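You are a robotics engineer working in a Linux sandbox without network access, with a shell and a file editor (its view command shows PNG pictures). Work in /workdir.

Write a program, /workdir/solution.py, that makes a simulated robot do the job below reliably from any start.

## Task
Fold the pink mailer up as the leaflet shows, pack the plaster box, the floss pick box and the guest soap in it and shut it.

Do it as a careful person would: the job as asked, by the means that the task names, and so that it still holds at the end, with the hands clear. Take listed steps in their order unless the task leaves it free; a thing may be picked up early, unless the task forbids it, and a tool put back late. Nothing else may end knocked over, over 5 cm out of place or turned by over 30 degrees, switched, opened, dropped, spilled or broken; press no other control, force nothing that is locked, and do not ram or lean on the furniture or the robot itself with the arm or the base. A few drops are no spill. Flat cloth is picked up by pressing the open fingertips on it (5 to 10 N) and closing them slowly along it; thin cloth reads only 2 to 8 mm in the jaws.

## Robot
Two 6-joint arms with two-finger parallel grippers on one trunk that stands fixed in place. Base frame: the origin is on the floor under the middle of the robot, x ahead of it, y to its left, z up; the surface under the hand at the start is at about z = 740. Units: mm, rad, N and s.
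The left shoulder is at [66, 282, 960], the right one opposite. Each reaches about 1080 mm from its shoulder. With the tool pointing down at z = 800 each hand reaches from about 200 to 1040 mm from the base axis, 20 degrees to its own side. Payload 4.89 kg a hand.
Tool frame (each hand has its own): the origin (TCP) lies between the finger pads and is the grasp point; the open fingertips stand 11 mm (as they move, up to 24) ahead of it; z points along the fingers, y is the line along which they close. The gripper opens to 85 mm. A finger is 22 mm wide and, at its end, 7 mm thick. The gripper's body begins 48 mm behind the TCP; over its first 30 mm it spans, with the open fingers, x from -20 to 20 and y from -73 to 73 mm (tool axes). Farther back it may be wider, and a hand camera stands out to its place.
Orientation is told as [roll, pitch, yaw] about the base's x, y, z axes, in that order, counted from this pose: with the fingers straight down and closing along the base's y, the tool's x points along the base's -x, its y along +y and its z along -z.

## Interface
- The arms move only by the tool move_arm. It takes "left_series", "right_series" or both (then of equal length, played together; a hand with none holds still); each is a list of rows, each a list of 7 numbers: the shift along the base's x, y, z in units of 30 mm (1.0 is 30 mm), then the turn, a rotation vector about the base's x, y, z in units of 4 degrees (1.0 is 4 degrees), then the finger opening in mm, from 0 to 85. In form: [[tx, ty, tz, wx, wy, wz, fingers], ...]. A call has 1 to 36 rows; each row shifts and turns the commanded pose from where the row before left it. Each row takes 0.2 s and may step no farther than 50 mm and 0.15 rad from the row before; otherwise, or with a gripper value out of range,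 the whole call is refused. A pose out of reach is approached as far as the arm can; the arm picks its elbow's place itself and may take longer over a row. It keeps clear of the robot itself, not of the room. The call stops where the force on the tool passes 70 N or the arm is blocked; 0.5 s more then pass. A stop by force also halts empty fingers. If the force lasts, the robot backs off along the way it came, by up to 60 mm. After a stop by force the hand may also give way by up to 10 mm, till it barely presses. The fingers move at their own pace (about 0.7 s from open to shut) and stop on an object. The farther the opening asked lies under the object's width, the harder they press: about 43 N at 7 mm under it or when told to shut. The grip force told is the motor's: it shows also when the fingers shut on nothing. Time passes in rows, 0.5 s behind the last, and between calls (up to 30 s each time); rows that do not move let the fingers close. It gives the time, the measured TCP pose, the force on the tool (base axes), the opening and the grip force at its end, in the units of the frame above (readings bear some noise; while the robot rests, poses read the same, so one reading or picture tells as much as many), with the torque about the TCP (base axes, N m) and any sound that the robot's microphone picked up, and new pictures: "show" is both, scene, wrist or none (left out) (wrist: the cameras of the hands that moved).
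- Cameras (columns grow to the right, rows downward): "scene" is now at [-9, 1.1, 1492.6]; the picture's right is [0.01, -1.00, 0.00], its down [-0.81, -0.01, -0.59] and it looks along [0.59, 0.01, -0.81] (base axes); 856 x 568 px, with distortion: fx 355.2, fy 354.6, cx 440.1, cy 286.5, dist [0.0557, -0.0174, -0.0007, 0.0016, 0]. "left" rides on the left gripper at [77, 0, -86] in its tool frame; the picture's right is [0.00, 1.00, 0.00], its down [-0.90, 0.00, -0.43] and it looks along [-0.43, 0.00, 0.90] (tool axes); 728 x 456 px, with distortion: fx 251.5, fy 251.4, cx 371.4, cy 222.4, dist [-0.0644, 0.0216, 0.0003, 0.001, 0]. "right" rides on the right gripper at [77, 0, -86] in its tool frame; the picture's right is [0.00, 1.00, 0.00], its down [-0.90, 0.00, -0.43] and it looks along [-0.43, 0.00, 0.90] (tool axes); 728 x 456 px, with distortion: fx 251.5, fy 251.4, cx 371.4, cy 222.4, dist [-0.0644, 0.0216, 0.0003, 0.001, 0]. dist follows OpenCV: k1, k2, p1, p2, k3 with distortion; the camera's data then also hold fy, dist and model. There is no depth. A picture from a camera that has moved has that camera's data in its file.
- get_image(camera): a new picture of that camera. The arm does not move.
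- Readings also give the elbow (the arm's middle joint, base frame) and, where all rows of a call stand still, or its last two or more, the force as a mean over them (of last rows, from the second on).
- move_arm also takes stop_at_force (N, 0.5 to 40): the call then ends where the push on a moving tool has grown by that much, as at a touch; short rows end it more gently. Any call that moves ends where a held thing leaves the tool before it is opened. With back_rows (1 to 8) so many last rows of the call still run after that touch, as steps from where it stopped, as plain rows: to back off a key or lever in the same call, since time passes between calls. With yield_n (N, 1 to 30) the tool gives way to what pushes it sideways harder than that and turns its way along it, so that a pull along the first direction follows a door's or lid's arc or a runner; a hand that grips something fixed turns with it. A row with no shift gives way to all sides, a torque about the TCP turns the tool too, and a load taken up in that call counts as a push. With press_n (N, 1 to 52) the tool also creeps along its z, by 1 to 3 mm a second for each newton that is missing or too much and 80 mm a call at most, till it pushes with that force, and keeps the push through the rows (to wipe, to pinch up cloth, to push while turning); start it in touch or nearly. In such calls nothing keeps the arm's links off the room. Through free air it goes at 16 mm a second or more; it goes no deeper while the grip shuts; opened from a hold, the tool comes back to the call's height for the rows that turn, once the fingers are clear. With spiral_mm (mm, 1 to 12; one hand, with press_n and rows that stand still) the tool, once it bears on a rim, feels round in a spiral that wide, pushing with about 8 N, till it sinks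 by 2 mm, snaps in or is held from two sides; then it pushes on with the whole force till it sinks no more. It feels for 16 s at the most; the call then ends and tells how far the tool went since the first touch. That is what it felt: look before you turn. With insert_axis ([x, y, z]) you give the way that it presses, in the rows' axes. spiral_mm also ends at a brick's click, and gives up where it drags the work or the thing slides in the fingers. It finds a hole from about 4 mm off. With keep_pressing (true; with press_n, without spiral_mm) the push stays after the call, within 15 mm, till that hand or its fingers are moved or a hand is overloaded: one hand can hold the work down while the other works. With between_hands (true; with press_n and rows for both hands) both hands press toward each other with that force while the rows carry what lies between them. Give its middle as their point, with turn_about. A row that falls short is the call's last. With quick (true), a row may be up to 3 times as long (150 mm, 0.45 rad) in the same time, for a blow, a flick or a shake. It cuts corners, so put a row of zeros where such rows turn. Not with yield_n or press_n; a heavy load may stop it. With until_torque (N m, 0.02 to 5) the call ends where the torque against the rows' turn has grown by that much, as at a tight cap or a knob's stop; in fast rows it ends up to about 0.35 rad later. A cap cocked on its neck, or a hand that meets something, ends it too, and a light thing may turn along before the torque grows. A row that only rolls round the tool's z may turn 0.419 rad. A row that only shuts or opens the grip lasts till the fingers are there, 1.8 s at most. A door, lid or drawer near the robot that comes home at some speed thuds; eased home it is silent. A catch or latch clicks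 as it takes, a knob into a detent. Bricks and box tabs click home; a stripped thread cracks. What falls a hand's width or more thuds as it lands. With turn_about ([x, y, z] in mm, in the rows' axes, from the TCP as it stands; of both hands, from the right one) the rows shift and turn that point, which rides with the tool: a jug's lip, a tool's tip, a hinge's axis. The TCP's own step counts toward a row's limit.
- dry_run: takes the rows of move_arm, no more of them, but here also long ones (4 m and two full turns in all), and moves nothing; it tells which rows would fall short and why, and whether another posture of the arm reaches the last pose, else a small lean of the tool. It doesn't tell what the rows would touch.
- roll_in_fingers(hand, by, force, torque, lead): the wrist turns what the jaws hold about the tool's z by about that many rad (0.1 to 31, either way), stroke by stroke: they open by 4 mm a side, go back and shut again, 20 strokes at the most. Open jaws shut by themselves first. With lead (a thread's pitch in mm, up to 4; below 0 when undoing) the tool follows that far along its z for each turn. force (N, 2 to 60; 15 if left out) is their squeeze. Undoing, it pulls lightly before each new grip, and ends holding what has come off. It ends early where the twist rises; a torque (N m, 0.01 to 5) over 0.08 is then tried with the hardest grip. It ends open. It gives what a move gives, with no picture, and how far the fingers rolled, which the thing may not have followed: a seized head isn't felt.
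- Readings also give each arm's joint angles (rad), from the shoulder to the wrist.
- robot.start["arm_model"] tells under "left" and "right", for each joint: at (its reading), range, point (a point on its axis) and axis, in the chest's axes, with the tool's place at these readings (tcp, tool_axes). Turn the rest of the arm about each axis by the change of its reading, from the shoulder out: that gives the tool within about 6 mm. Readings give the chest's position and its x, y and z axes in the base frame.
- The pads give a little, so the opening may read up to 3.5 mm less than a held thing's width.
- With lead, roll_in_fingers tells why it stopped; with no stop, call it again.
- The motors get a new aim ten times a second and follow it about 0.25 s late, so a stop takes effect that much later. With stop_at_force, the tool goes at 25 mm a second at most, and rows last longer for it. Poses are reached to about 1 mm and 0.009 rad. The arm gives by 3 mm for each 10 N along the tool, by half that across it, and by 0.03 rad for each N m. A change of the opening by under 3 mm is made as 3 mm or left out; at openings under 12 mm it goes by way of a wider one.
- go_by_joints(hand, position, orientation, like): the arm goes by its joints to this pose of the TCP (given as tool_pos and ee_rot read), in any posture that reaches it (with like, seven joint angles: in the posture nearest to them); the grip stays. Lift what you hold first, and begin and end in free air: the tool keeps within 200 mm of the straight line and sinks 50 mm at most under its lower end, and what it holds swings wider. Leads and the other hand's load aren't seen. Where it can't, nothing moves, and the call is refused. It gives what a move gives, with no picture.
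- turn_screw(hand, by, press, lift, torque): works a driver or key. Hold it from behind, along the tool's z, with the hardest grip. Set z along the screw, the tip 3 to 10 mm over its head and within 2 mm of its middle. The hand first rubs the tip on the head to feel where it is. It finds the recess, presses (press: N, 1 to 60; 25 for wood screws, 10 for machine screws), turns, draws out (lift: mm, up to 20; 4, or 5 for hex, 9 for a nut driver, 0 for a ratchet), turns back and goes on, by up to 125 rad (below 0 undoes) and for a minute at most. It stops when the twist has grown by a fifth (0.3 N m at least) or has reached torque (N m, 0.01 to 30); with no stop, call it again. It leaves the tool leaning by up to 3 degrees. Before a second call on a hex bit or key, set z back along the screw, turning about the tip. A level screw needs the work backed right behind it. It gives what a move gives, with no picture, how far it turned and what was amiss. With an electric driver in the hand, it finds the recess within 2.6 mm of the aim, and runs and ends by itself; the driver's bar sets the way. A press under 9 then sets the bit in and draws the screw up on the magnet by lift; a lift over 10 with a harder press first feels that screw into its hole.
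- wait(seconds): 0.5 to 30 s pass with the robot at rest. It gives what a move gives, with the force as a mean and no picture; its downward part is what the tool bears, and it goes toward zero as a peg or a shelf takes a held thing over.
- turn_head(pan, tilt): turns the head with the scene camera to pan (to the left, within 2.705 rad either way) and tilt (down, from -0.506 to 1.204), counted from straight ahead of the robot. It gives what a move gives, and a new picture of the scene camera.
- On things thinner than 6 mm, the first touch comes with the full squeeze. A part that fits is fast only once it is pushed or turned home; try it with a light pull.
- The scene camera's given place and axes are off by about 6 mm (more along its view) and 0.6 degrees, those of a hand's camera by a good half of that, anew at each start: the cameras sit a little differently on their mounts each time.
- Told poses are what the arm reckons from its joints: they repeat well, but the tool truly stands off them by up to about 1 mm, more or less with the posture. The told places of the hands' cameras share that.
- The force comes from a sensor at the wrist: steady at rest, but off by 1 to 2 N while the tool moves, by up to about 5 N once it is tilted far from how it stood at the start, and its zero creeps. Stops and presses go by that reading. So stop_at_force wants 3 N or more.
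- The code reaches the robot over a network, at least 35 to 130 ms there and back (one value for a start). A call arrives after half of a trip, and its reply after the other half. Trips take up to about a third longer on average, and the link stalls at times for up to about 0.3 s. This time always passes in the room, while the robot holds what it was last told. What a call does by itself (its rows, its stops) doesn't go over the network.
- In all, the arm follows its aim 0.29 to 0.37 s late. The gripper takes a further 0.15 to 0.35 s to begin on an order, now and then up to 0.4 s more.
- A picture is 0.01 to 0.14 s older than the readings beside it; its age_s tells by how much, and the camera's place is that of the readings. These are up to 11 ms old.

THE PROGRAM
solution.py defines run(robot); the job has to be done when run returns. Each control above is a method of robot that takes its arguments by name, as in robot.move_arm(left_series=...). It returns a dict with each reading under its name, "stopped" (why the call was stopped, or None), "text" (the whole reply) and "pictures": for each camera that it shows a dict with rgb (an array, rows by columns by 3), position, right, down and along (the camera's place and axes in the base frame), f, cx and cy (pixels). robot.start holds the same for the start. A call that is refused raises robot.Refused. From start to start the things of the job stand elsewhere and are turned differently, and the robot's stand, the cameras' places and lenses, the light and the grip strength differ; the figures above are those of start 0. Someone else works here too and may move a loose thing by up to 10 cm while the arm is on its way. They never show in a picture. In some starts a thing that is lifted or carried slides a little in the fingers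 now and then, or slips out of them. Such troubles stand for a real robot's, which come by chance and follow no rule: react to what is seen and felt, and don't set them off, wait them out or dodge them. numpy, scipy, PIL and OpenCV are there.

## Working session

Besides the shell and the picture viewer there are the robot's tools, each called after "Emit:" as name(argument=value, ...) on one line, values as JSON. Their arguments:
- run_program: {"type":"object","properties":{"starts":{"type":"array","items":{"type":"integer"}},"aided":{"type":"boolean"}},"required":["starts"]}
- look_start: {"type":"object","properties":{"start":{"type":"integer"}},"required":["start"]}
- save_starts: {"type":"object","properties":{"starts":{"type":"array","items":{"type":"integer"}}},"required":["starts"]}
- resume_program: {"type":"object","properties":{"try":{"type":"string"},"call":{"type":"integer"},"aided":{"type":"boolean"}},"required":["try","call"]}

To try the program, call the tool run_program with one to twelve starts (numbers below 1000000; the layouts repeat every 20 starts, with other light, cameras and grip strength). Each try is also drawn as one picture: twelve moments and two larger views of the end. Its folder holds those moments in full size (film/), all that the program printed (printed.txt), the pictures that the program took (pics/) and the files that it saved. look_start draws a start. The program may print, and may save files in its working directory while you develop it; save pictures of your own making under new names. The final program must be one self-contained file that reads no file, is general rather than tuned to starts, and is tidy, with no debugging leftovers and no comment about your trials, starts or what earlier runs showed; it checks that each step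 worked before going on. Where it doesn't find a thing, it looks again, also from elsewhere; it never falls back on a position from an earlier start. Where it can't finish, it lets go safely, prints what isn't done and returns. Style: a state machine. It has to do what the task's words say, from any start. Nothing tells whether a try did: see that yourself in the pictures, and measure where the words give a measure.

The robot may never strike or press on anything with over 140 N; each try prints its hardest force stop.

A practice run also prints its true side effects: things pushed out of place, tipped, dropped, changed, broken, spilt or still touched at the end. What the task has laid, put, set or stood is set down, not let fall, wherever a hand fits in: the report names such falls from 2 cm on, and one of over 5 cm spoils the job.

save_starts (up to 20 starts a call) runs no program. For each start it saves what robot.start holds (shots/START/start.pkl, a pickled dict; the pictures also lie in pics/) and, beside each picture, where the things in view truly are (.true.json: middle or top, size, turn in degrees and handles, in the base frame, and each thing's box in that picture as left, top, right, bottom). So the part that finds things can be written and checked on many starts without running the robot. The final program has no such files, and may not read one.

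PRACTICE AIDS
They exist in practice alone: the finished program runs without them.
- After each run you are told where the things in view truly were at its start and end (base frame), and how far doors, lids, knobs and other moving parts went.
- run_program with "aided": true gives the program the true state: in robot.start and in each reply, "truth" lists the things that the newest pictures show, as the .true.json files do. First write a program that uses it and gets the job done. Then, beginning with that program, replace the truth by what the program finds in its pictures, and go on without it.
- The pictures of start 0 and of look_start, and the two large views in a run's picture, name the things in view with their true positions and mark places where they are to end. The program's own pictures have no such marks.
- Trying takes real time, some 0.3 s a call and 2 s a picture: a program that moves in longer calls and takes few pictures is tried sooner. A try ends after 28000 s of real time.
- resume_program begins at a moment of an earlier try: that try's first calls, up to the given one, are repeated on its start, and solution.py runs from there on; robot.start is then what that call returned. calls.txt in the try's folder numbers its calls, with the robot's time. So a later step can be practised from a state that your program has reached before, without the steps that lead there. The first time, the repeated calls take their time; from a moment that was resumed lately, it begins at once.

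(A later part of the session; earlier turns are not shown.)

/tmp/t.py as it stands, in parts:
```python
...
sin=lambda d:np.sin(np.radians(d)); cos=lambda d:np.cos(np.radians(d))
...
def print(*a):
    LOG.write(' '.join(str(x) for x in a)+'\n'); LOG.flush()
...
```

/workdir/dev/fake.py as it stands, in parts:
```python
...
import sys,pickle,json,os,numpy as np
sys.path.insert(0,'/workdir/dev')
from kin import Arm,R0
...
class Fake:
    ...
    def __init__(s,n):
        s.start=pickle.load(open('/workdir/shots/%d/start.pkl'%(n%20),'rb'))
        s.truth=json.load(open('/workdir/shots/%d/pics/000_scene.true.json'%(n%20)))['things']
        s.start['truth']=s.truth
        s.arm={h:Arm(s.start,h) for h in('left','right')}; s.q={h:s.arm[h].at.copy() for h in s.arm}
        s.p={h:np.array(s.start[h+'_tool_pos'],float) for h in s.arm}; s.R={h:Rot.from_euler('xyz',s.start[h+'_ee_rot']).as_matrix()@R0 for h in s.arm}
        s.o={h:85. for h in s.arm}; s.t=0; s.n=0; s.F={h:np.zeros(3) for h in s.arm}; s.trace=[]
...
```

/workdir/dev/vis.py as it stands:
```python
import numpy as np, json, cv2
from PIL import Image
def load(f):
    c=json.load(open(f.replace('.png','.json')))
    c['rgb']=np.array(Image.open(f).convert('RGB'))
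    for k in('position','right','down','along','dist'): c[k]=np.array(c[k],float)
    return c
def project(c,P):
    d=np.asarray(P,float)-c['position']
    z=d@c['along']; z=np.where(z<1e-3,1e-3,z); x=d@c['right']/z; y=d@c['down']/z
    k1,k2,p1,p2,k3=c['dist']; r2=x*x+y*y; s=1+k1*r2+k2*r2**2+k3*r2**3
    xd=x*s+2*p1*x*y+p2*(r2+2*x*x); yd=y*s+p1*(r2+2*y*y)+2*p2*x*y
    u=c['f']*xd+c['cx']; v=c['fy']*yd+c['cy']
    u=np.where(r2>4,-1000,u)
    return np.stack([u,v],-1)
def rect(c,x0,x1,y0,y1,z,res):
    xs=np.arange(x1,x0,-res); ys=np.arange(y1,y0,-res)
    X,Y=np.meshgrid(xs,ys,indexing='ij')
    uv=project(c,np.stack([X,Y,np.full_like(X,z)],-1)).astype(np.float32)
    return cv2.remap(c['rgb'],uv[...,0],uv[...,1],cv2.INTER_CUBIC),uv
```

View /workdir/runs/016_start360/film.png

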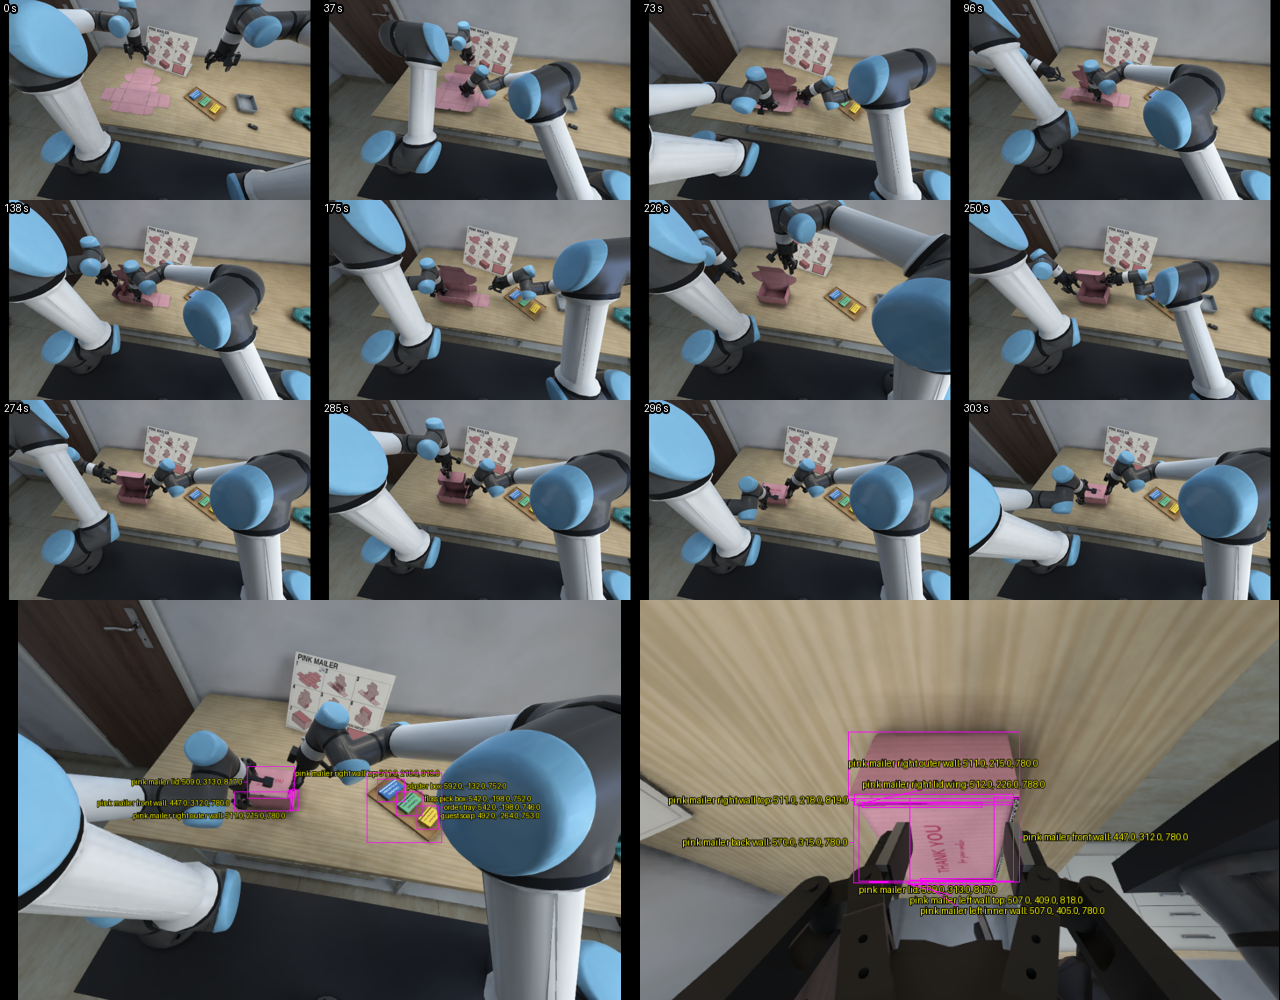

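```bash
cd /workdir && cat runs/016_start420/log.txt; for s in 380 400 440 460; do echo == $s; sed -n 1,50p runs/016_start$s/log.txt | cut -c1-150; done
```

```text
8 arc 3/0.2 12/0.2 14/0.2 18/0.2 l tip[-117.4  -35.7   57.3] e[-1.7 -0.1 -0.3] F[-4.5 -0.3  1.3] 
  #11 t=23 front lifted M509,311,0 F=23
16 arc 5/0.9 15/2.8 l tip[306.  -34.4  61.3] e[2.4 0.6 3.1] F[ 7.1 -0.4  5.9] 
  #22 t=42 lifted M508,311,0 flap=27
  #24 t=47 back 1 M508,311,0 B=121 flap=39 lid=10
26 back 2 l tip[17.1  0.8 33.9] e[ 5.7  0.8 10.3] F[ 9.3 -1.1 26.4] 
  #28 t=66 waited M508,311,0 B=153 lbe=-45 lid=1 rbe=-45
  #31 t=73 back rest M508,311,0 B=90 flap=28 rbe=-20
32 front over l tip[-22.4 -69.6  36.8] e[-3.5  0.3  5.1] F[-14.7   2.   18.5] 
  #34 t=82 waited M509,311,0 F=148 lfe=-28 rfe=-28
  #39 t=92 front rest M509,311,0 F=86 lbe=-20 rfe=-12
  #43 t=96 front held M509,310,0 B=88 F=90
44 ear l tip[39.9 58.9 19.6] e[-0.4  0.6 -0.4] F[-0.3 -0.1 -1.1] 
  #45 t=102 ear in M509,311,0 B=78 lbe=155 lfe=-12
  #47 t=104 ear rest M509,311,0 lbe=85
48 repush l tip[63.6 69.7 52.2] e[1.7 0.7 0.1] F[3.7 0.2 0.8] 
  #50 t=108 repush M509,311,0 tilt1 B=92
  #53 t=112 repushed M509,311,0 B=90
54 ear l tip[-40.3  57.9  19.5] e[ 0.  -0.5 -0.4] F[ 0.7  0.4 -0.8] 
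  #55 t=117 ear in M510,311,0 lbe=100 lfe=164
  #57 t=119 ear rest M510,311,0 B=88 lbe=85 lfe=86
63 arc 2/0.2 8/0.4 10/0.6 l tip[  0.3 227.9  63.9] e[0.5 2.  1.2] F[0.  4.8 5.2] 
  #64 t=135 side lifted M510,311,0 liw=44 lwt=12
65 side up l tip[-18.  137.4 118.9] e[ 0.  -0.1 -0.5] F[0.5 0.6 1.8] o50.5 
  #67 t=140 side up M510,310,0 lbe=86 lfe=88 liw=55 low=59 lwt=14
68 roll 136 l tip[-17.8  78.3  44. ] e[0.2 0.3 0.2] F[0.5 1.6 3.6] o43.2 
  #70 t=144 roll 136 M510,310,0 lbe=90 lfe=90 liw=126 low=90 lwt=11
71 pinch l tip[-17.2  95.2  21.8] e[ 0.8 -0.3  4.6] F[-1.5  0.4 15.4] o9.3 
  #72 t=147 pinch M510,310,0 liw=121 low=90 lwt=59
73 loose l tip[-17.4  95.2  15.9] e[-0.2 -0.1 -1.3] F[1.2 1.4 0.4] o10.4 
   !! 74 ['heard: click, click']
74 palm l tip[-16.6  95.6   7.9] e[0. 0. 0.] F[ 1.9  1.4 -1.6] o9.6 stopped in row 4 (left hand): the held thing left the tool; the commanded pose is now the measured one
  #75 t=151 palm M510,310,0 liw=98 low=90 lwt=83
  #77 t=151 pressed M510,310,0 liw=98 low=90 lwt=83
78 hold l tip[-16.2  95.7   7.6] e[0. 0. 0.] F[-2.9  0.9 23.5] o9.3 
  #82 t=160 right M511,310,0 liw=89 lwt=92
83 ear r tip[ 40. -58.  20.] e[-0.3  0.3 -0. ] F[-1.   0.4 -0.4] 
  #84 t=166 ear in M512,311,0 liw=86 lwt=94 rbe=160
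  #86 t=167 ear rest M510,311,0 rbe=84
87 ear r tip[-39.7 -58.2  20.5] e[0.6 0.1 0.4] F[-0.3  1.2  0.1] 
  #88 t=172 ear in M509,311,0 rbe=99 rfe=160
  #90 t=174 ear rest M510,311,0 rbe=84 rfe=84
97 arc 2/-0.1 6/0.1 9/-0.1 11/-0.2 r tip[   0.7 -224.    64.5] e[ 1.1 -0.9  1.7] F[ 1.5 -5.2  4.4] 
  #98 t=191 side lifted M509,313,0 riw=47 rwt=11
99 side up r tip[ -18.2 -137.2  119.3] e[-0.2  0.1 -0. ] F[ 0.2 -0.4  1.1] o49.9 
  #101 t=196 side up M509,311,0 rbe=87 rfe=88 riw=52 row=63 rwt=13
102 roll 136 r tip[-17.5 -77.9  43.6] e[ 0.5  0.  -0.4] F[1.4 0.6 1.4] o44.4 
  #104 t=199 roll 136 M509,311,0 rbe=90 rfe=90 riw=126 row=89 rwt=10
105 pinch r tip[-17.8 -94.7  22.3] e[0.2 0.8 5.1] F[-1.9  0.6  7.7] o9.3 
  #106 t=202 pinch M508,311,0 riw=121 row=90 rwt=59
107 loose r tip[-17.9 -94.6  16.3] e[-0.1  0.1 -0.9] F[0.6 0.7 0.6] o9.9 
108 palm r tip[-17.9 -94.5   9.7] e[0. 0. 0.] F[ 1.6  1.2 -0.2] o9.3 stopped in row 4 (right hand): the held thing left the tool; the commanded pose is now the measured one
  #109 t=206 palm M507,311,0 riw=116 row=90 rwt=64
  #116 t=217 pressed M506,311,0 riw=119 row=90 rwt=61
117 pinch r tip[-17.6 -95.1  15.8] e[ 0.2  0.5 -1.4] F[1.3 1.6 0.1] o9.3 
118 loose r tip[-17.2 -94.6  16.4] e[ 0.5  0.5 -0.8] F[ 0.6  1.1 -1.4] o9.6 
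   !! 119 ['heard: click, click']
119 palm r tip[-16.3 -94.3   6.5] e[0. 0. 0.] F[-3.9 -5.3 27.7] o9.6 
  #120 t=225 palm M506,311,0 B=89 riw=92 row=90 rwt=88
  #122 t=225 pressed M506,311,0 riw=92 row=90 rwt=88
  #126 t=230 boxed M506,311,0 rwt=93
128 ridge l tip[-17.4 106.5  75.2] e[0. 0. 0.] F[-2.6 -0.4 29. ] o57.7 
  #130 t=235 ridge M506,311,0 tilt1 
131 flap 94 r tip[ -2.9 -34.1 207.4] e[-1.  -4.  14.7] F[ -1.6 -15.2  24.1] o20.9 
  #133 t=241 flap 94 M506,311,0 flap=60 lid=9 llw=-3 riw=86
   (again from row 6 of 6)
135 flap over r tip[ 15.1 -29.9 156.4] e[-0.1  0.1  0.9] F[ 0.9 -1.7  2.1] o13.6 
  #137 t=244 flap over M506,312,0 flap=135 lid=2 llw=-1
  #140 t=247 flap rest M507,312,0 tilt1 flap=72
141 wing 79 r tip[  52.5 -101.5  122.4] e[ 0.9 -0.3  0.3] F[ 0.3 -0.3 -0.6] o60.9 
  #143 t=252 wing 79 M507,312,0 tilt2 B=91 rlw=69
144 wing in r tip[ 58.4 -43.3 121.4] e[ 1.1  0.1 -0.6] F[-1.   1.  -1.1] o11.6 
  #146 t=255 wing in M507,312,0 tilt2 lid=-1 rlw=168
  #149 t=257 wing rest M507,312,0 tilt1 rlw=92
152 ridge r tip[ -16.7 -104.7   74.6] e[0. 0. 0.] F[-4.1 -4.9 22.6] o57.7 
   (again from row 1 of 1)
  #157 t=273 swap M507,312,0 
158 wing 79 l tip[ 52.3 102.1 122.5] e[0.6 1.  0.5] F[ 1.   1.9 -1.7] o60.3 
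  #160 t=277 wing 79 M507,312,0 lid=3 llw=75
161 wing in l tip[ 58.2  43.7 122.3] e[0.8 0.3 0.4] F[-0.9  1.6 -1.2] o11.3 
  #163 t=280 wing in M507,312,0 lid=-2 llw=170
  #166 t=283 wing rest M507,312,0 llw=90
167 straddle l tip[ 41.7  14.6 179.6] e[ 1.  -0.5  0.8] F[-0.2  0.2  2.4] o44.7 
  #169 t=289 straddle M507,312,0 flap=114 lid=0
170 lid 48 l tip[-16.5  14.2 123.4] e[ 0.6 -0.9  1.7] F[-0.2 -0.7  4.2] o52.8 
  #172 t=292 lid 48 M507,312,0 flap=116 lid=44
173 lid 63 l tip[-17.6  14.2  97.9] e[ 1.1 -0.8  1.6] F[1.1 0.2 5. ] o60.9 
  #175 t=295 lid 63 M507,312,0 flap=117 lid=58
176 lid 89 l tip[-76.8  14.1  68. ] e[ 1.6 -0.9  0.8] F[ 1.2 -0.7  3.3] 
  #178 t=298 lid 89 M506,313,0 flap=93 lid=87
179 home l tip[-76.9  14.2  60.6] e[ 1.5 -0.8  1.4] F[-0.1  0.6  3.5] 
  #181 t=301 home M507,313,0 flap=88 lid=91
  #184 t=302 let go M507,313,0 
   (again from row 1 of 1)
  #189 t=309 end M507,313,0 
== 380
   HARD 6 stopped in row 4 (left hand): the force on the tool passed i
   (again from row 2 of 4)
12 arc 2/-0.1 8/0.0 -2/0.2 6/0.4 13/0.2 16/0.0 l tip[-110.6  -35.1   59.7] e[-3.4  0.   1.9] F[-10.1   2.2   7.6] 
  #15 t=27 front lifted M517,312,0 F=22
20 arc 9/0.9 14/1.2 l tip[303.  -35.3  58. ] e[-0.5  0.4 -0.3] F[-0.3  0.3  0.6] 
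25 arc 8/1.5 17/0.6 l tip[303.6 -34.2  56.8] e[0.7 0.6 0.5] F[4.  0.1 1.8] 
  #31 t=56 lifted M516,313,0 flap=28
  #33 t=62 back 1 M516,313,0 B=120 flap=42 lid=11
35 back 2 l tip[16.8  0.9 33.1] e[ 7.3  0.8 14.6] F[ 8.8  0.7 37.2] 
  #37 t=80 waited M516,313,0 B=159 lbe=-68 lid=1 rbe=-68
  #40 t=86 back rest M516,313,0 B=96 flap=28 rbe=-34
41 front over l tip[-21.3 -69.6  35.8] e[-3.6  0.3  6.9] F[-17.7   2.5  23.5] 
  #43 t=96 waited M518,313,0 B=92 F=151 lfe=-38 rfe=-38
  #48 t=105 front rest M518,312,0 F=87 lbe=-34 rfe=-16
  #52 t=109 front held M518,312,0 F=90
53 ear l tip[39.8 58.2 18.9] e[-0.5 -0.1 -1.1] F[ 1.5 -2.2 -2. ] 
  #54 t=115 ear in M518,312,0 lfe=-16
  #56 t=117 ear rest M518,312,0 
57 repush l tip[64.4 69.4 51.5] e[-0.4  0.6 -0.9] F[0.6 0.8 2.2] 
  #59 t=121 repush M518,312,0 B=94
  #62 t=124 repushed M518,312,0 
63 ear l tip[-41.   58.4  19.3] e[-0.7  0.1 -0.7] F[ 2.9 -1.5 -0.8] 
  #64 t=129 ear in M518,312,0 lfe=166
  #66 t=130 ear rest M518,312,0 lfe=87
71 arc 2/0.1 10/0.2 l tip[ -0.2 228.2  64.2] e[1.  1.7 1.3] F[1.1 5.2 4.8] 
  #72 t=143 side lifted M519,312,-1 liw=44 lwt=13
73 side up l tip[-17.8 137.7 118.9] e[ 0.3  0.2 -0.5] F[-0.3 -0.2  0.4] o50.6 
  #75 t=148 side up M519,311,0 B=90 liw=29 llw=1 low=10 lwt=-1
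76 roll 136 l tip[-17.7  77.6  43.1] e[ 0.5 -0.4 -0.9] F[0.  0.3 1. ] o44.5 
  #78 t=152 roll 136 M519,311,0 
79 pinch l tip[-17.3  95.5  16.9] e[ 0.9  0.  -0.4] F[-1.1 -1.7  0.1] o2.9 
  #80 t=155 pinch M519,311,0 lfe=89 liw=29 low=10 lwt=-1
81 loose l tip[-16.7  95.3  16.2] e[ 0.6 -0.2 -1. ] F[0.  0.1 0. ] o9.9 
82 palm l tip[-16.3  96.    2.6] e[0. 0. 0.] F[-5.6  0.4 27.1] o10.2 
  #83 t=158 palm M519,311,0 lfe=87 liw=29 low=0 lwt=-1
  #90 t=168 pressed M519,311,0 liw=29 low=0 lwt=-1
91 pinch l tip[-17.5  95.4   2.9] e[  0.6  -0.1 -14.4] F[ 1.   0.8 12.6] o3.2 
92 loose l tip[-17.7  95.2   1.7] e[ -0.3  -0.3 -15.5] F[-1.   0.6 12.1] o10.2 
93 palm l tip[-17.6  95.3   1.2] e[0. 0. 0.] F[-9.3 -1.  51.6] o12.2 
  #94 t=177 palm M519,311,0 lfe=90 liw=28 low=2 lwt=-0
  #101 t=188 pressed M519,311,-1 liw=28 low=2 lwt=-0
102 pinch l tip[-18.   94.8   2.6] e[  0.   -0.7 -14.7] F[-2.3 -0.9 12.2] o3.2 
103 loose l tip[-18.1  94.4   2.6] e[  0.   -0.5 -14.6] F[-1.  -0.9 11.1] o9.9 
104 palm l tip[-18.   94.4   1.7] e[0. 0. 0.] F[-9.9 -1.3 50. ] o10.2 
  #105 t=196 palm M519,311,-1 lfe=91 liw=28 low=4 lwt=-0
  #112 t=206 pressed M519,311,-1 liw=28 low=4 lwt=-0
== 400
8 arc 2/0.4 9/0.2 14/0.3 18/0.4 l tip[-117.6  -34.9   59.4] e[-3.5  0.1  1.9] F[-12.1   1.6   8.3] 
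  #11 t=23 front lifted M510,312,0 F=22
16 arc 5/0.9 16/3.1 l tip[305.3 -34.3  61.6] e[2.  0.4 3.8] F[ 7.6 -0.2  6.4] 
  #22 t=41 lifted M508,311,0 flap=27
  #24 t=47 back 1 M508,311,0 B=121 flap=37 lid=10
26 back 2 l tip[16.   0.5 32.1] e[ 8.1  0.5 18.8] F[ 9.7  0.  47.8] 
  #28 t=66 waited M508,311,0 B=162 lbe=-76 lid=1 rbe=-76
  #31 t=74 back rest M508,311,0 B=99 flap=28 rbe=-40
32 front over l tip[-18.9 -70.6  35.7] e[-2.9 -0.7  9.7] F[-20.2   3.1  28.8] 
  #34 t=84 waited M510,311,0 B=91 F=154 lfe=-48 rfe=-48
  #39 t=93 front rest M510,311,0 F=88 lbe=-40 rfe=-21
  #43 t=97 front held M510,311,0 F=90
44 ear l tip[40.4 57.9 19.9] e[ 0.1 -0.5 -0. ] F[-4.2 -1.4 -0.8] 
  #45 t=104 ear in M510,310,0 lfe=-21
  #47 t=105 ear rest M510,310,0 
48 ear l tip[-40.   57.9  20. ] e[ 0.3 -0.5  0.1] F[-2.5 -0.5 -2. ] 
  #49 t=110 ear in M511,310,-1 lfe=165
  #51 t=112 ear rest M511,310,-1 lfe=87
57 arc 4/0.6 9/0.9 12/0.7 l tip[  1.6 228.   63.7] e[0.8 2.3 1.8] F[2.7 5.  4.9] 
  #58 t=127 side lifted M511,310,-1 liw=44 lwt=13
59 side up l tip[-18.1 138.2 119.7] e[-0.   0.8  0.3] F[0.9 1.1 1.2] o50.3 
  #61 t=132 side up M511,308,-1 liw=56 low=57
62 roll 136 l tip[-17.9  77.8  44. ] e[ 0.1 -0.   0. ] F[-0.3 -0.1  3.2] o44.4 
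  #64 t=136 roll 136 M518,303,-5 B=84 F=89 lbe=-58 lfe=89 liw=127 low=88 lwt=10
65 pinch l tip[-17.3  93.4  21.3] e[ 0.7 -2.   4.1] F[-1.9 -8.7 12.9] o10.0 
  #66 t=139 pinch M517,305,-4 lbe=-65 liw=121 low=90 lwt=59
67 loose l tip[-17.6  93.7  16. ] e[-0.2  0.2 -1.2] F[-2.8 -1.8  0.5] o10.9 
   !! 68 ['heard: click, click']
68 palm l tip[-15.6  94.1   6.6] e[0. 0. 0.] F[-3.8 -3.5 35.6] o10.4 
  #69 t=142 palm M515,306,-3 liw=90 low=90 lwt=90
  #71 t=142 pressed M515,306,-3 liw=89 low=90 lwt=91
72 hold l tip[-24.   95.5   6.5] e[0. 0. 0.] F[-4.4 -3.1 21.3] o10.4 
  #76 t=153 right M518,308,-1 liw=86 lwt=94
77 ear r tip[ 39.7 -58.5  20.2] e[-0.8 -0.1  0.2] F[-0.7 -1.1 -0.9] 
  #78 t=158 ear in M519,308,-1 
  #80 t=160 ear rest M519,308,-1 
81 ear r tip[-40.6 -58.8  20.5] e[-0.3 -0.6  0.4] F[ 0.7  0.2 -0.9] 
  #82 t=165 ear in M519,307,-1 rfe=163
  #84 t=167 ear rest M520,307,-1 rfe=86
91 arc -1/0.3 6/0.2 8/0.0 10/0.0 r tip[  -0.9 -224.8   64.8] e[-0.4 -1.2  1. ] F[-0.  -4.7  4.2] 
  #92 t=184 side lifted M519,309,-1 riw=46 rwt=12
93 side up r tip[ -18.8 -136.8  119. ] e[-0.8  0.6 -0.3] F[ 0.  -1.2  1.5] o50.0 
  #95 t=189 side up M519,308,-1 riw=52 row=63 rwt=13
   (again from row 13 of 13)
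97 roll 136 r tip[-17.5 -77.9  44.3] e[0.5 0.1 0.3] F[-0.1 -1.9  0.6] o44.4 
  #99 t=194 roll 136 M519,308,-1 rbe=-63 rfe=90 riw=126 row=89 rwt=10
100 pinch r tip[-17.1 -94.6  24.4] e[0.7 0.9 7.2] F[-1.4 -2.3 13.4] o9.2 
  #101 t=197 pinch M519,309,-1 rbe=-64 riw=121 row=90 rwt=58
102 loose r tip[-17.2 -94.5  17.1] e[-0.   0.1 -0.1] F[-0.5 -0.6  0.2] o10.9 
103 palm r tip[-15.7 -94.3  10.6] e[0. 0. 0.] F[-0.7 -0.6  1.9] o13.6 stopped in row 4 (right hand): the held thing left the tool; the commanded pose 
== 440
7 arc 3/-0.2 9/-0.1 17/0.1 l tip[-118.9  -34.4   59.5] e[-3.5  1.   1.6] F[-11.2   3.3   7. ] 
  #10 t=21 front lifted M509,311,0 F=22
15 arc 5/1.4 12/0.7 l tip[303.  -33.8  56.2] e[-0.5 -0.4 -0.3] F[-0.2 -0.6 -0.5] 
20 arc 5/1.1 17/1.8 l tip[303.9 -35.   58.3] e[1.2 0.2 1. ] F[ 4.2 -0.2  0.8] 
  #26 t=50 lifted M508,311,0 flap=28
  #28 t=56 back 1 M508,311,0 B=119 flap=43 lid=11
30 back 2 l tip[17.2  0.3 32.8] e[ 7.7  0.3 14.3] F[ 9.2 -1.  36.6] 
  #32 t=74 waited M508,311,0 B=159 lbe=-68 lid=1 rbe=-68
  #35 t=82 back rest M508,311,0 B=96 flap=28 rbe=-34
36 front over l tip[-19.6 -70.6  36.3] e[-2.1 -0.7  7.4] F[-17.9   1.4  22.9] 
  #38 t=92 waited M511,311,0 B=92 F=151 lfe=-38 rfe=-38
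  #43 t=101 front rest M511,311,-1 F=87 lbe=-34 rfe=-16
  #47 t=105 front held M511,310,-1 F=90
48 ear l tip[40.4 57.7 19.2] e[ 0.1 -0.6 -0.7] F[-2.2  1.5  0.7] 
  #49 t=112 ear in M511,308,-2 B=81 lbe=155 lfe=-15
  #51 t=113 ear rest M511,308,-2 lbe=85
52 repush l tip[63.4 68.3 51.6] e[ 1.5 -0.6 -0.5] F[ 3.7  0.6 -0.1] 
  #54 t=117 repush M511,309,-1 B=92 lid=-0
  #57 t=120 repushed M511,309,-1 
58 ear l tip[-39.6  58.1  19.8] e[ 0.6 -0.2 -0.2] F[-0.2  2.2  0.4] 
  #59 t=125 ear in M511,309,-1 lbe=102 lfe=162
  #61 t=127 ear rest M511,309,-1 B=91 lbe=85 lfe=85
66 arc 2/-0.1 10/0.3 l tip[  1.  227.1  62.9] e[1.  1.1 0.1] F[0.5 3.7 1.4] 
  #67 t=141 side lifted M512,309,-2 liw=35 lwt=23
68 side up l tip[-17.8 137.8 119.4] e[0.2 0.4 0.1] F[-0.5  0.7  0.3] o50.0 
  #70 t=146 side up M512,309,-1 B=89 lbe=87 lfe=88 liw=40 low=60 lwt=27
71 roll 136 l tip[-17.6  78.3  43.9] e[ 0.3  0.5 -0.1] F[-0.7 -0.1  1.8] o44.3 
  #73 t=149 roll 136 M512,309,-1 lbe=90 lfe=90 liw=109 low=89 lwt=28
74 pinch l tip[-16.4  94.7  21.2] e[ 1.5 -0.9  4. ] F[-1.4 -4.  13.8] o9.2 
  #75 t=152 pinch M512,309,-1 liw=121 low=90 lwt=59
76 loose l tip[-15.8  94.7  16.4] e[ 0.7  0.  -0.8] F[-0.1 -0.2 -1.6] o10.0 
   !! 77 ['heard: click, click']
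77 palm l tip[-14.9  95.1   6.6] e[0. 0. 0.] F[-7.2 -2.5 36.5] o9.7 
  #78 t=155 palm M512,309,-1 liw=90 low=90 lwt=91
  #80 t=155 pressed M512,309,-1 liw=90 low=90 lwt=91
81 hold l tip[-15.6  95.7   6.4] e[0. 0. 0.] F[-10.1  -4.1  36.6] o9.7 
  #85 t=165 right M511,309,-1 liw=86 lwt=95
86 ear r tip[ 39.8 -59.1  20.6] e[-0.6 -0.7  0.6] F[0.7 1.4 1.1] 
  #87 t=170 ear in M511,309,-1 B=91
  #89 t=172 ear rest M511,309,-1 
90 ear r tip[-40.2 -59.4  20.6] e[ 0.2 -1.   0.6] F[2.9 0.9 0.7] 
  #91 t=177 ear in M510,310,-1 rfe=160
  #93 t=178 ear rest M510,309,-1 rfe=84
100 arc -0/0.3 4/0.2 8/0.3 9/-0.1 r tip[   1.  -225.1   64.3] e[ 1.  -2.1  1.6] F[ 0.5 -3.9  3.3] 
  #101 t=195 side lifted M510,311,-1 riw=45 rwt=12
102 side up r tip[ -18.4 -137.5  119.6] e[-0.4 -0.1  0.2] F[ 1.  -1.5  2.4] o50.5 
  #104 t=200 side up M509,310,-1 rfe=88 riw=47 row=65 rwt=13
   (again from row 13 of 13)
106 roll 136 r tip[-17.9 -78.7  43.8] e[ 0.1 -0.7  0. ] F[-1.5 -4.   1.7] o42.9 
  #108 t=204 roll 136 M509,311,-1 rbe=-71 rfe=90 riw=127 row=89 rwt=10
== 460
8 arc 3/0.3 11/0.0 15/-0.1 18/0.0 l tip[-114.8  -34.6   56.8] e[-0.9  0.6 -0.9] F[-5.   2.4  0.7] 
  #11 t=23 front lifted M510,312,0 F=24
16 arc 6/0.5 13/2.5 l tip[306.  -34.7  61.5] e[2.2 0.4 3.4] F[8.5 0.5 6.4] 
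  #22 t=41 lifted M508,312,0 flap=27
  #24 t=47 back 1 M508,312,0 B=122 flap=37 lid=10
26 back 2 l tip[16.4  0.7 32.2] e[ 8.4  0.7 18.9] F[12.1  1.  47.4] 
  #28 t=65 waited M508,312,0 B=162 lbe=-76 lid=1 rbe=-76
  #31 t=72 back rest M508,312,0 B=99 flap=28 rbe=-40
32 front over l tip[-20.2 -69.6  34.9] e[-4.1  0.3  8.9] F[-20.    2.9  27.8] 
  #34 t=82 waited M510,312,0 B=92 F=154 lfe=-49 rfe=-49
  #39 t=90 front rest M510,311,0 F=88 lbe=-40 rfe=-21
  #43 t=95 front held M509,312,0 F=90
44 ear l tip[40.4 59.1 19.4] e[ 0.1  0.8 -0.7] F[-0.4  3.   1.2] 
  #45 t=101 ear in M510,312,0 lfe=-21
  #47 t=102 ear rest M510,312,0 
48 repush l tip[61.8 69.  51.2] e[-0.   0.  -1.1] F[ 2.4  1.4 -0.6] 
  #50 t=107 repush M510,312,0 B=96
  #53 t=110 repushed M510,312,0 
54 ear l tip[-39.6  57.8  19.3] e[ 0.7 -0.6 -0.7] F[2.3 2.8 0.6] 
  #55 t=116 ear in M510,312,0 lfe=162
  #57 t=118 ear rest M510,312,0 lfe=88
62 arc 2/0.6 9/0.6 l tip[  0.4 228.8  64.1] e[0.1 2.5 1.7] F[1.4 5.1 2.8] 
  #63 t=131 side lifted M510,312,0 liw=42 lwt=14
64 side up l tip[-18.2 137.5 119.6] e[-0.4  0.1  0.1] F[1.3 2.  0.1] o51.2 
  #66 t=136 side up M511,310,-1 liw=48 low=33
67 roll 136 l tip[-18.   78.4  43.1] e[ 0.   0.4 -0.9] F[0.1 0.7 0.4] o44.8 
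  #69 t=140 roll 136 M512,309,-1 B=82 lid=-1 liw=141 llw=5 low=22 lwt=11
70 pinch l tip[-18.2  95.   17.2] e[-0.4 -0.4 -0.1] F[ 0.6 -3.2  0.5] o3.2 
  #71 t=143 pinch M512,310,-1 lfe=90 liw=155 low=7 lwt=12
72 loose l tip[-18.7  95.3  17.1] e[-0.3  0.3 -0.1] F[ 1.8 -1.3  0.6] o9.7 
73 palm l tip[-18.5  95.1   2.1] e[0. 0. 0.] F[-4.8 -3.6 26. ] o10.4 
  #74 t=147 palm M512,310,-1 liw=154 low=2 lwt=24
  #81 t=157 pressed M512,310,-1 liw=154 low=1 lwt=24
82 pinch l tip[-18.1  96.    2.6] e[  0.    0.5 -14.7] F[-2.8 -1.  13.6] o2.8 
83 loose l tip[-18.2  96.1   2.3] e[ -0.3   0.1 -14.9] F[-1.1  0.8 11. ] o8.4 
84 palm l tip[-18.1  96.3   1.7] e[0. 0. 0.] F[-8.3 -2.8 48.1] o10.4 
  #85 t=166 palm M512,312,-1 liw=154 low=4 lwt=25
  #92 t=177 pressed M512,312,-1 lfe=91 liw=154 low=3 lwt=25
93 pinch l tip[-17.4  94.8   2.8] e[  0.6  -0.6 -14.5] F[-0.  -3.6 11. ] o3.2 
94 loose l tip[-17.2  94.7   2.7] e[  0.   -0.1 -14.6] F[-1.  -0.1 10.8] o5.6 
95 palm l tip[-17.1  94.8   2.3] e[0. 0. 0.] F[-9.8 -1.8 50.1] o5.6 
  #96 t=190 palm M512,312,-1 liw=154 low=3 lwt=24
  #103 t=200 pressed M512,312,-1 F=89 liw=154 low=3 lwt=25
```

```bash
cd /workdir
cat > /tmp/lay.py <<'E'
import sys,json,numpy as np,cv2
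sys.path.insert(0,'/workdir/dev')
from vis import *; from model import *
tiles=[]
for s in range(20):
    f=f'/workdir/shots/{s}/pics/000_scene.png'; c=load(f)
    res=3.5; x0,x1,y0,y1=100,1200,-650,850
    im,uv=rect(c,x0,x1,y0,y1,740,res); im=im.copy()
    px=lambda P:np.array([[(y1-p[1])/res,(x1-p[0])/res] for p in P]).round().astype(np.int32)
    for k,(_,_,_,pts) in PANELS.items():
        cv2.polylines(im,[px([(500+u,310+v) for u,v in pts])],True,(0,0,255),1)
    T=json.load(open(f.replace('.png','.true.json')))
    T=T if isinstance(T,list) else T.get('things',T)
    row=[]
    for t in T:
        if 'now' in t: continue
        if 'size' in t and 'centre' in t:
            a=np.radians(t['yaw']); R=np.array([[np.cos(a),-np.sin(a)],[np.sin(a),np.cos(a)]]); sx,sy=t['size'][:2]
            P=[np.array(t['centre'][:2])+R@[i*sx/2,j*sy/2] for i,j in((1,1),(1,-1),(-1,-1),(-1,1))]
            if 'mailer' not in t['name'] or 'leaf' in t['name']: cv2.polylines(im,[px(P)],True,(255,0,0),1)
            row.append('%s(%d,%d,%d)'%(t['name'][:7],*t['centre'][:2],t['yaw']))
    print(s,' '.join(row))
    cv2.putText(im,str(s),(5,20),0,0.7,(255,255,0),2); tiles.append(im)
W=np.vstack([np.hstack(tiles[i*4:i*4+4]) for i in range(5)])
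Image.fromarray(W).save('/tmp/lay.png'); print(W.shape)
E
python3 /tmp/lay.py; python3 -c "
import json
T=json.load(open('/workdir/shots/3/pics/000_scene.true.json'))
for t in T:
    if 'now' not in t: print(t)
"
```

```text
0 pink ma(506,311,-90) plaster(592,-132,140) floss p(542,-198,143) guest s(492,-264,146) order t(542,-198,143) grey tu(568,-475,-90)
1 pink ma(474,300,-119) plaster(683,-106,86) floss p(600,-105,89) guest s(517,-105,92) order t(600,-105,89)
2 pink ma(477,353,-103) plaster(499,-156,-63) floss p(571,-114,-60) guest s(643,-73,-57) order t(571,-114,-60) grey tu(568,-425,-90)
3 pink ma(503,253,-137) plaster(618,-148,124) floss p(552,-198,127) guest s(485,-248,130) grey tu(568,-475,-90)
4 pink ma(536,266,-83) plaster(583,-224,-16) floss p(601,-143,-13) guest s(620,-62,-10) order t(601,-143,-13) grey tu(618,-425,-90)
5 pink ma(415,141,-99) plaster(349,-177,166) floss p(333,-258,169) guest s(317,-340,172) mailer (894,80,-91) grey tu(518,-525,-90)
6 pink ma(484,138,-128) plaster(554,-440,-15) floss p(572,-359,-12) guest s(589,-278,-9) order t(572,-359,-12) grey tu(568,-625,-90)
7 pink ma(547,258,-70) plaster(600,-263,41) floss p(543,-203,44) guest s(485,-143,47) order t(543,-203,44)
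8 pink ma(501,79,-127) plaster(631,-389,44) floss p(570,-332,47) guest s(510,-276,50) order t(570,-332,47)
9 pink ma(418,189,-78) plaster(536,-193,-68) floss p(611,-158,-65) guest s(686,-123,-62) mailer (951,322,-86) order t(611,-158,-65)
10 pink ma(407,208,-107) plaster(595,-202,77) floss p(513,-188,80) guest s(431,-174,83) order t(513,-188,80) mailer (868,263,-78)
11 pink ma(388,195,-109) plaster(365,-170,-123) floss p(437,-211,-120) guest s(509,-253,-117) grey tu(518,-475,-90) order t(437,-211,-120)
12 pink ma(432,116,-45) plaster(514,-257,82) floss p(431,-251,85) guest s(349,-244,88) grey tu(568,-575,-90) order t(431,-251,85)
13 pink ma(404,240,-121) plaster(514,-75,176) floss p(513,-158,179) guest s(511,-241,-178) mailer (885,275,-87) grey tu(518,-425,-90) order t(513,-158,179)
14 pink ma(550,263,-65) plaster(694,-301,27) floss p(653,-229,30) guest s(611,-157,33) order t(653,-229,30)
15 pink ma(453,141,-55) plaster(366,-138,-121) floss p(440,-177,-118) guest s(513,-215,-115)
16 pink ma(432,201,-104) plaster(565,-166,109) floss p(488,-196,112) guest s(410,-226,115) order t(488,-196,112) grey tu(568,-475,-90) mailer (916,309,-77)
17 pink ma(455,136,-93) plaster(517,-246,-118) floss p(593,-280,-115) guest s(668,-315,-112) order t(593,-280,-115) grey tu(618,-625,-90)
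18 pink ma(551,194,-74) plaster(570,-156,104) floss p(491,-181,107) guest s(412,-205,110) mailer (1000,232,-82) order t(491,-181,107)
19 pink ma(495,216,-86) plaster(494,-277,-85) floss p(576,-265,-82) guest s(658,-254,-79) order t(576,-265,-82) grey tu(618,-575,-90)
(1575, 1716, 3)
time_s
things
```

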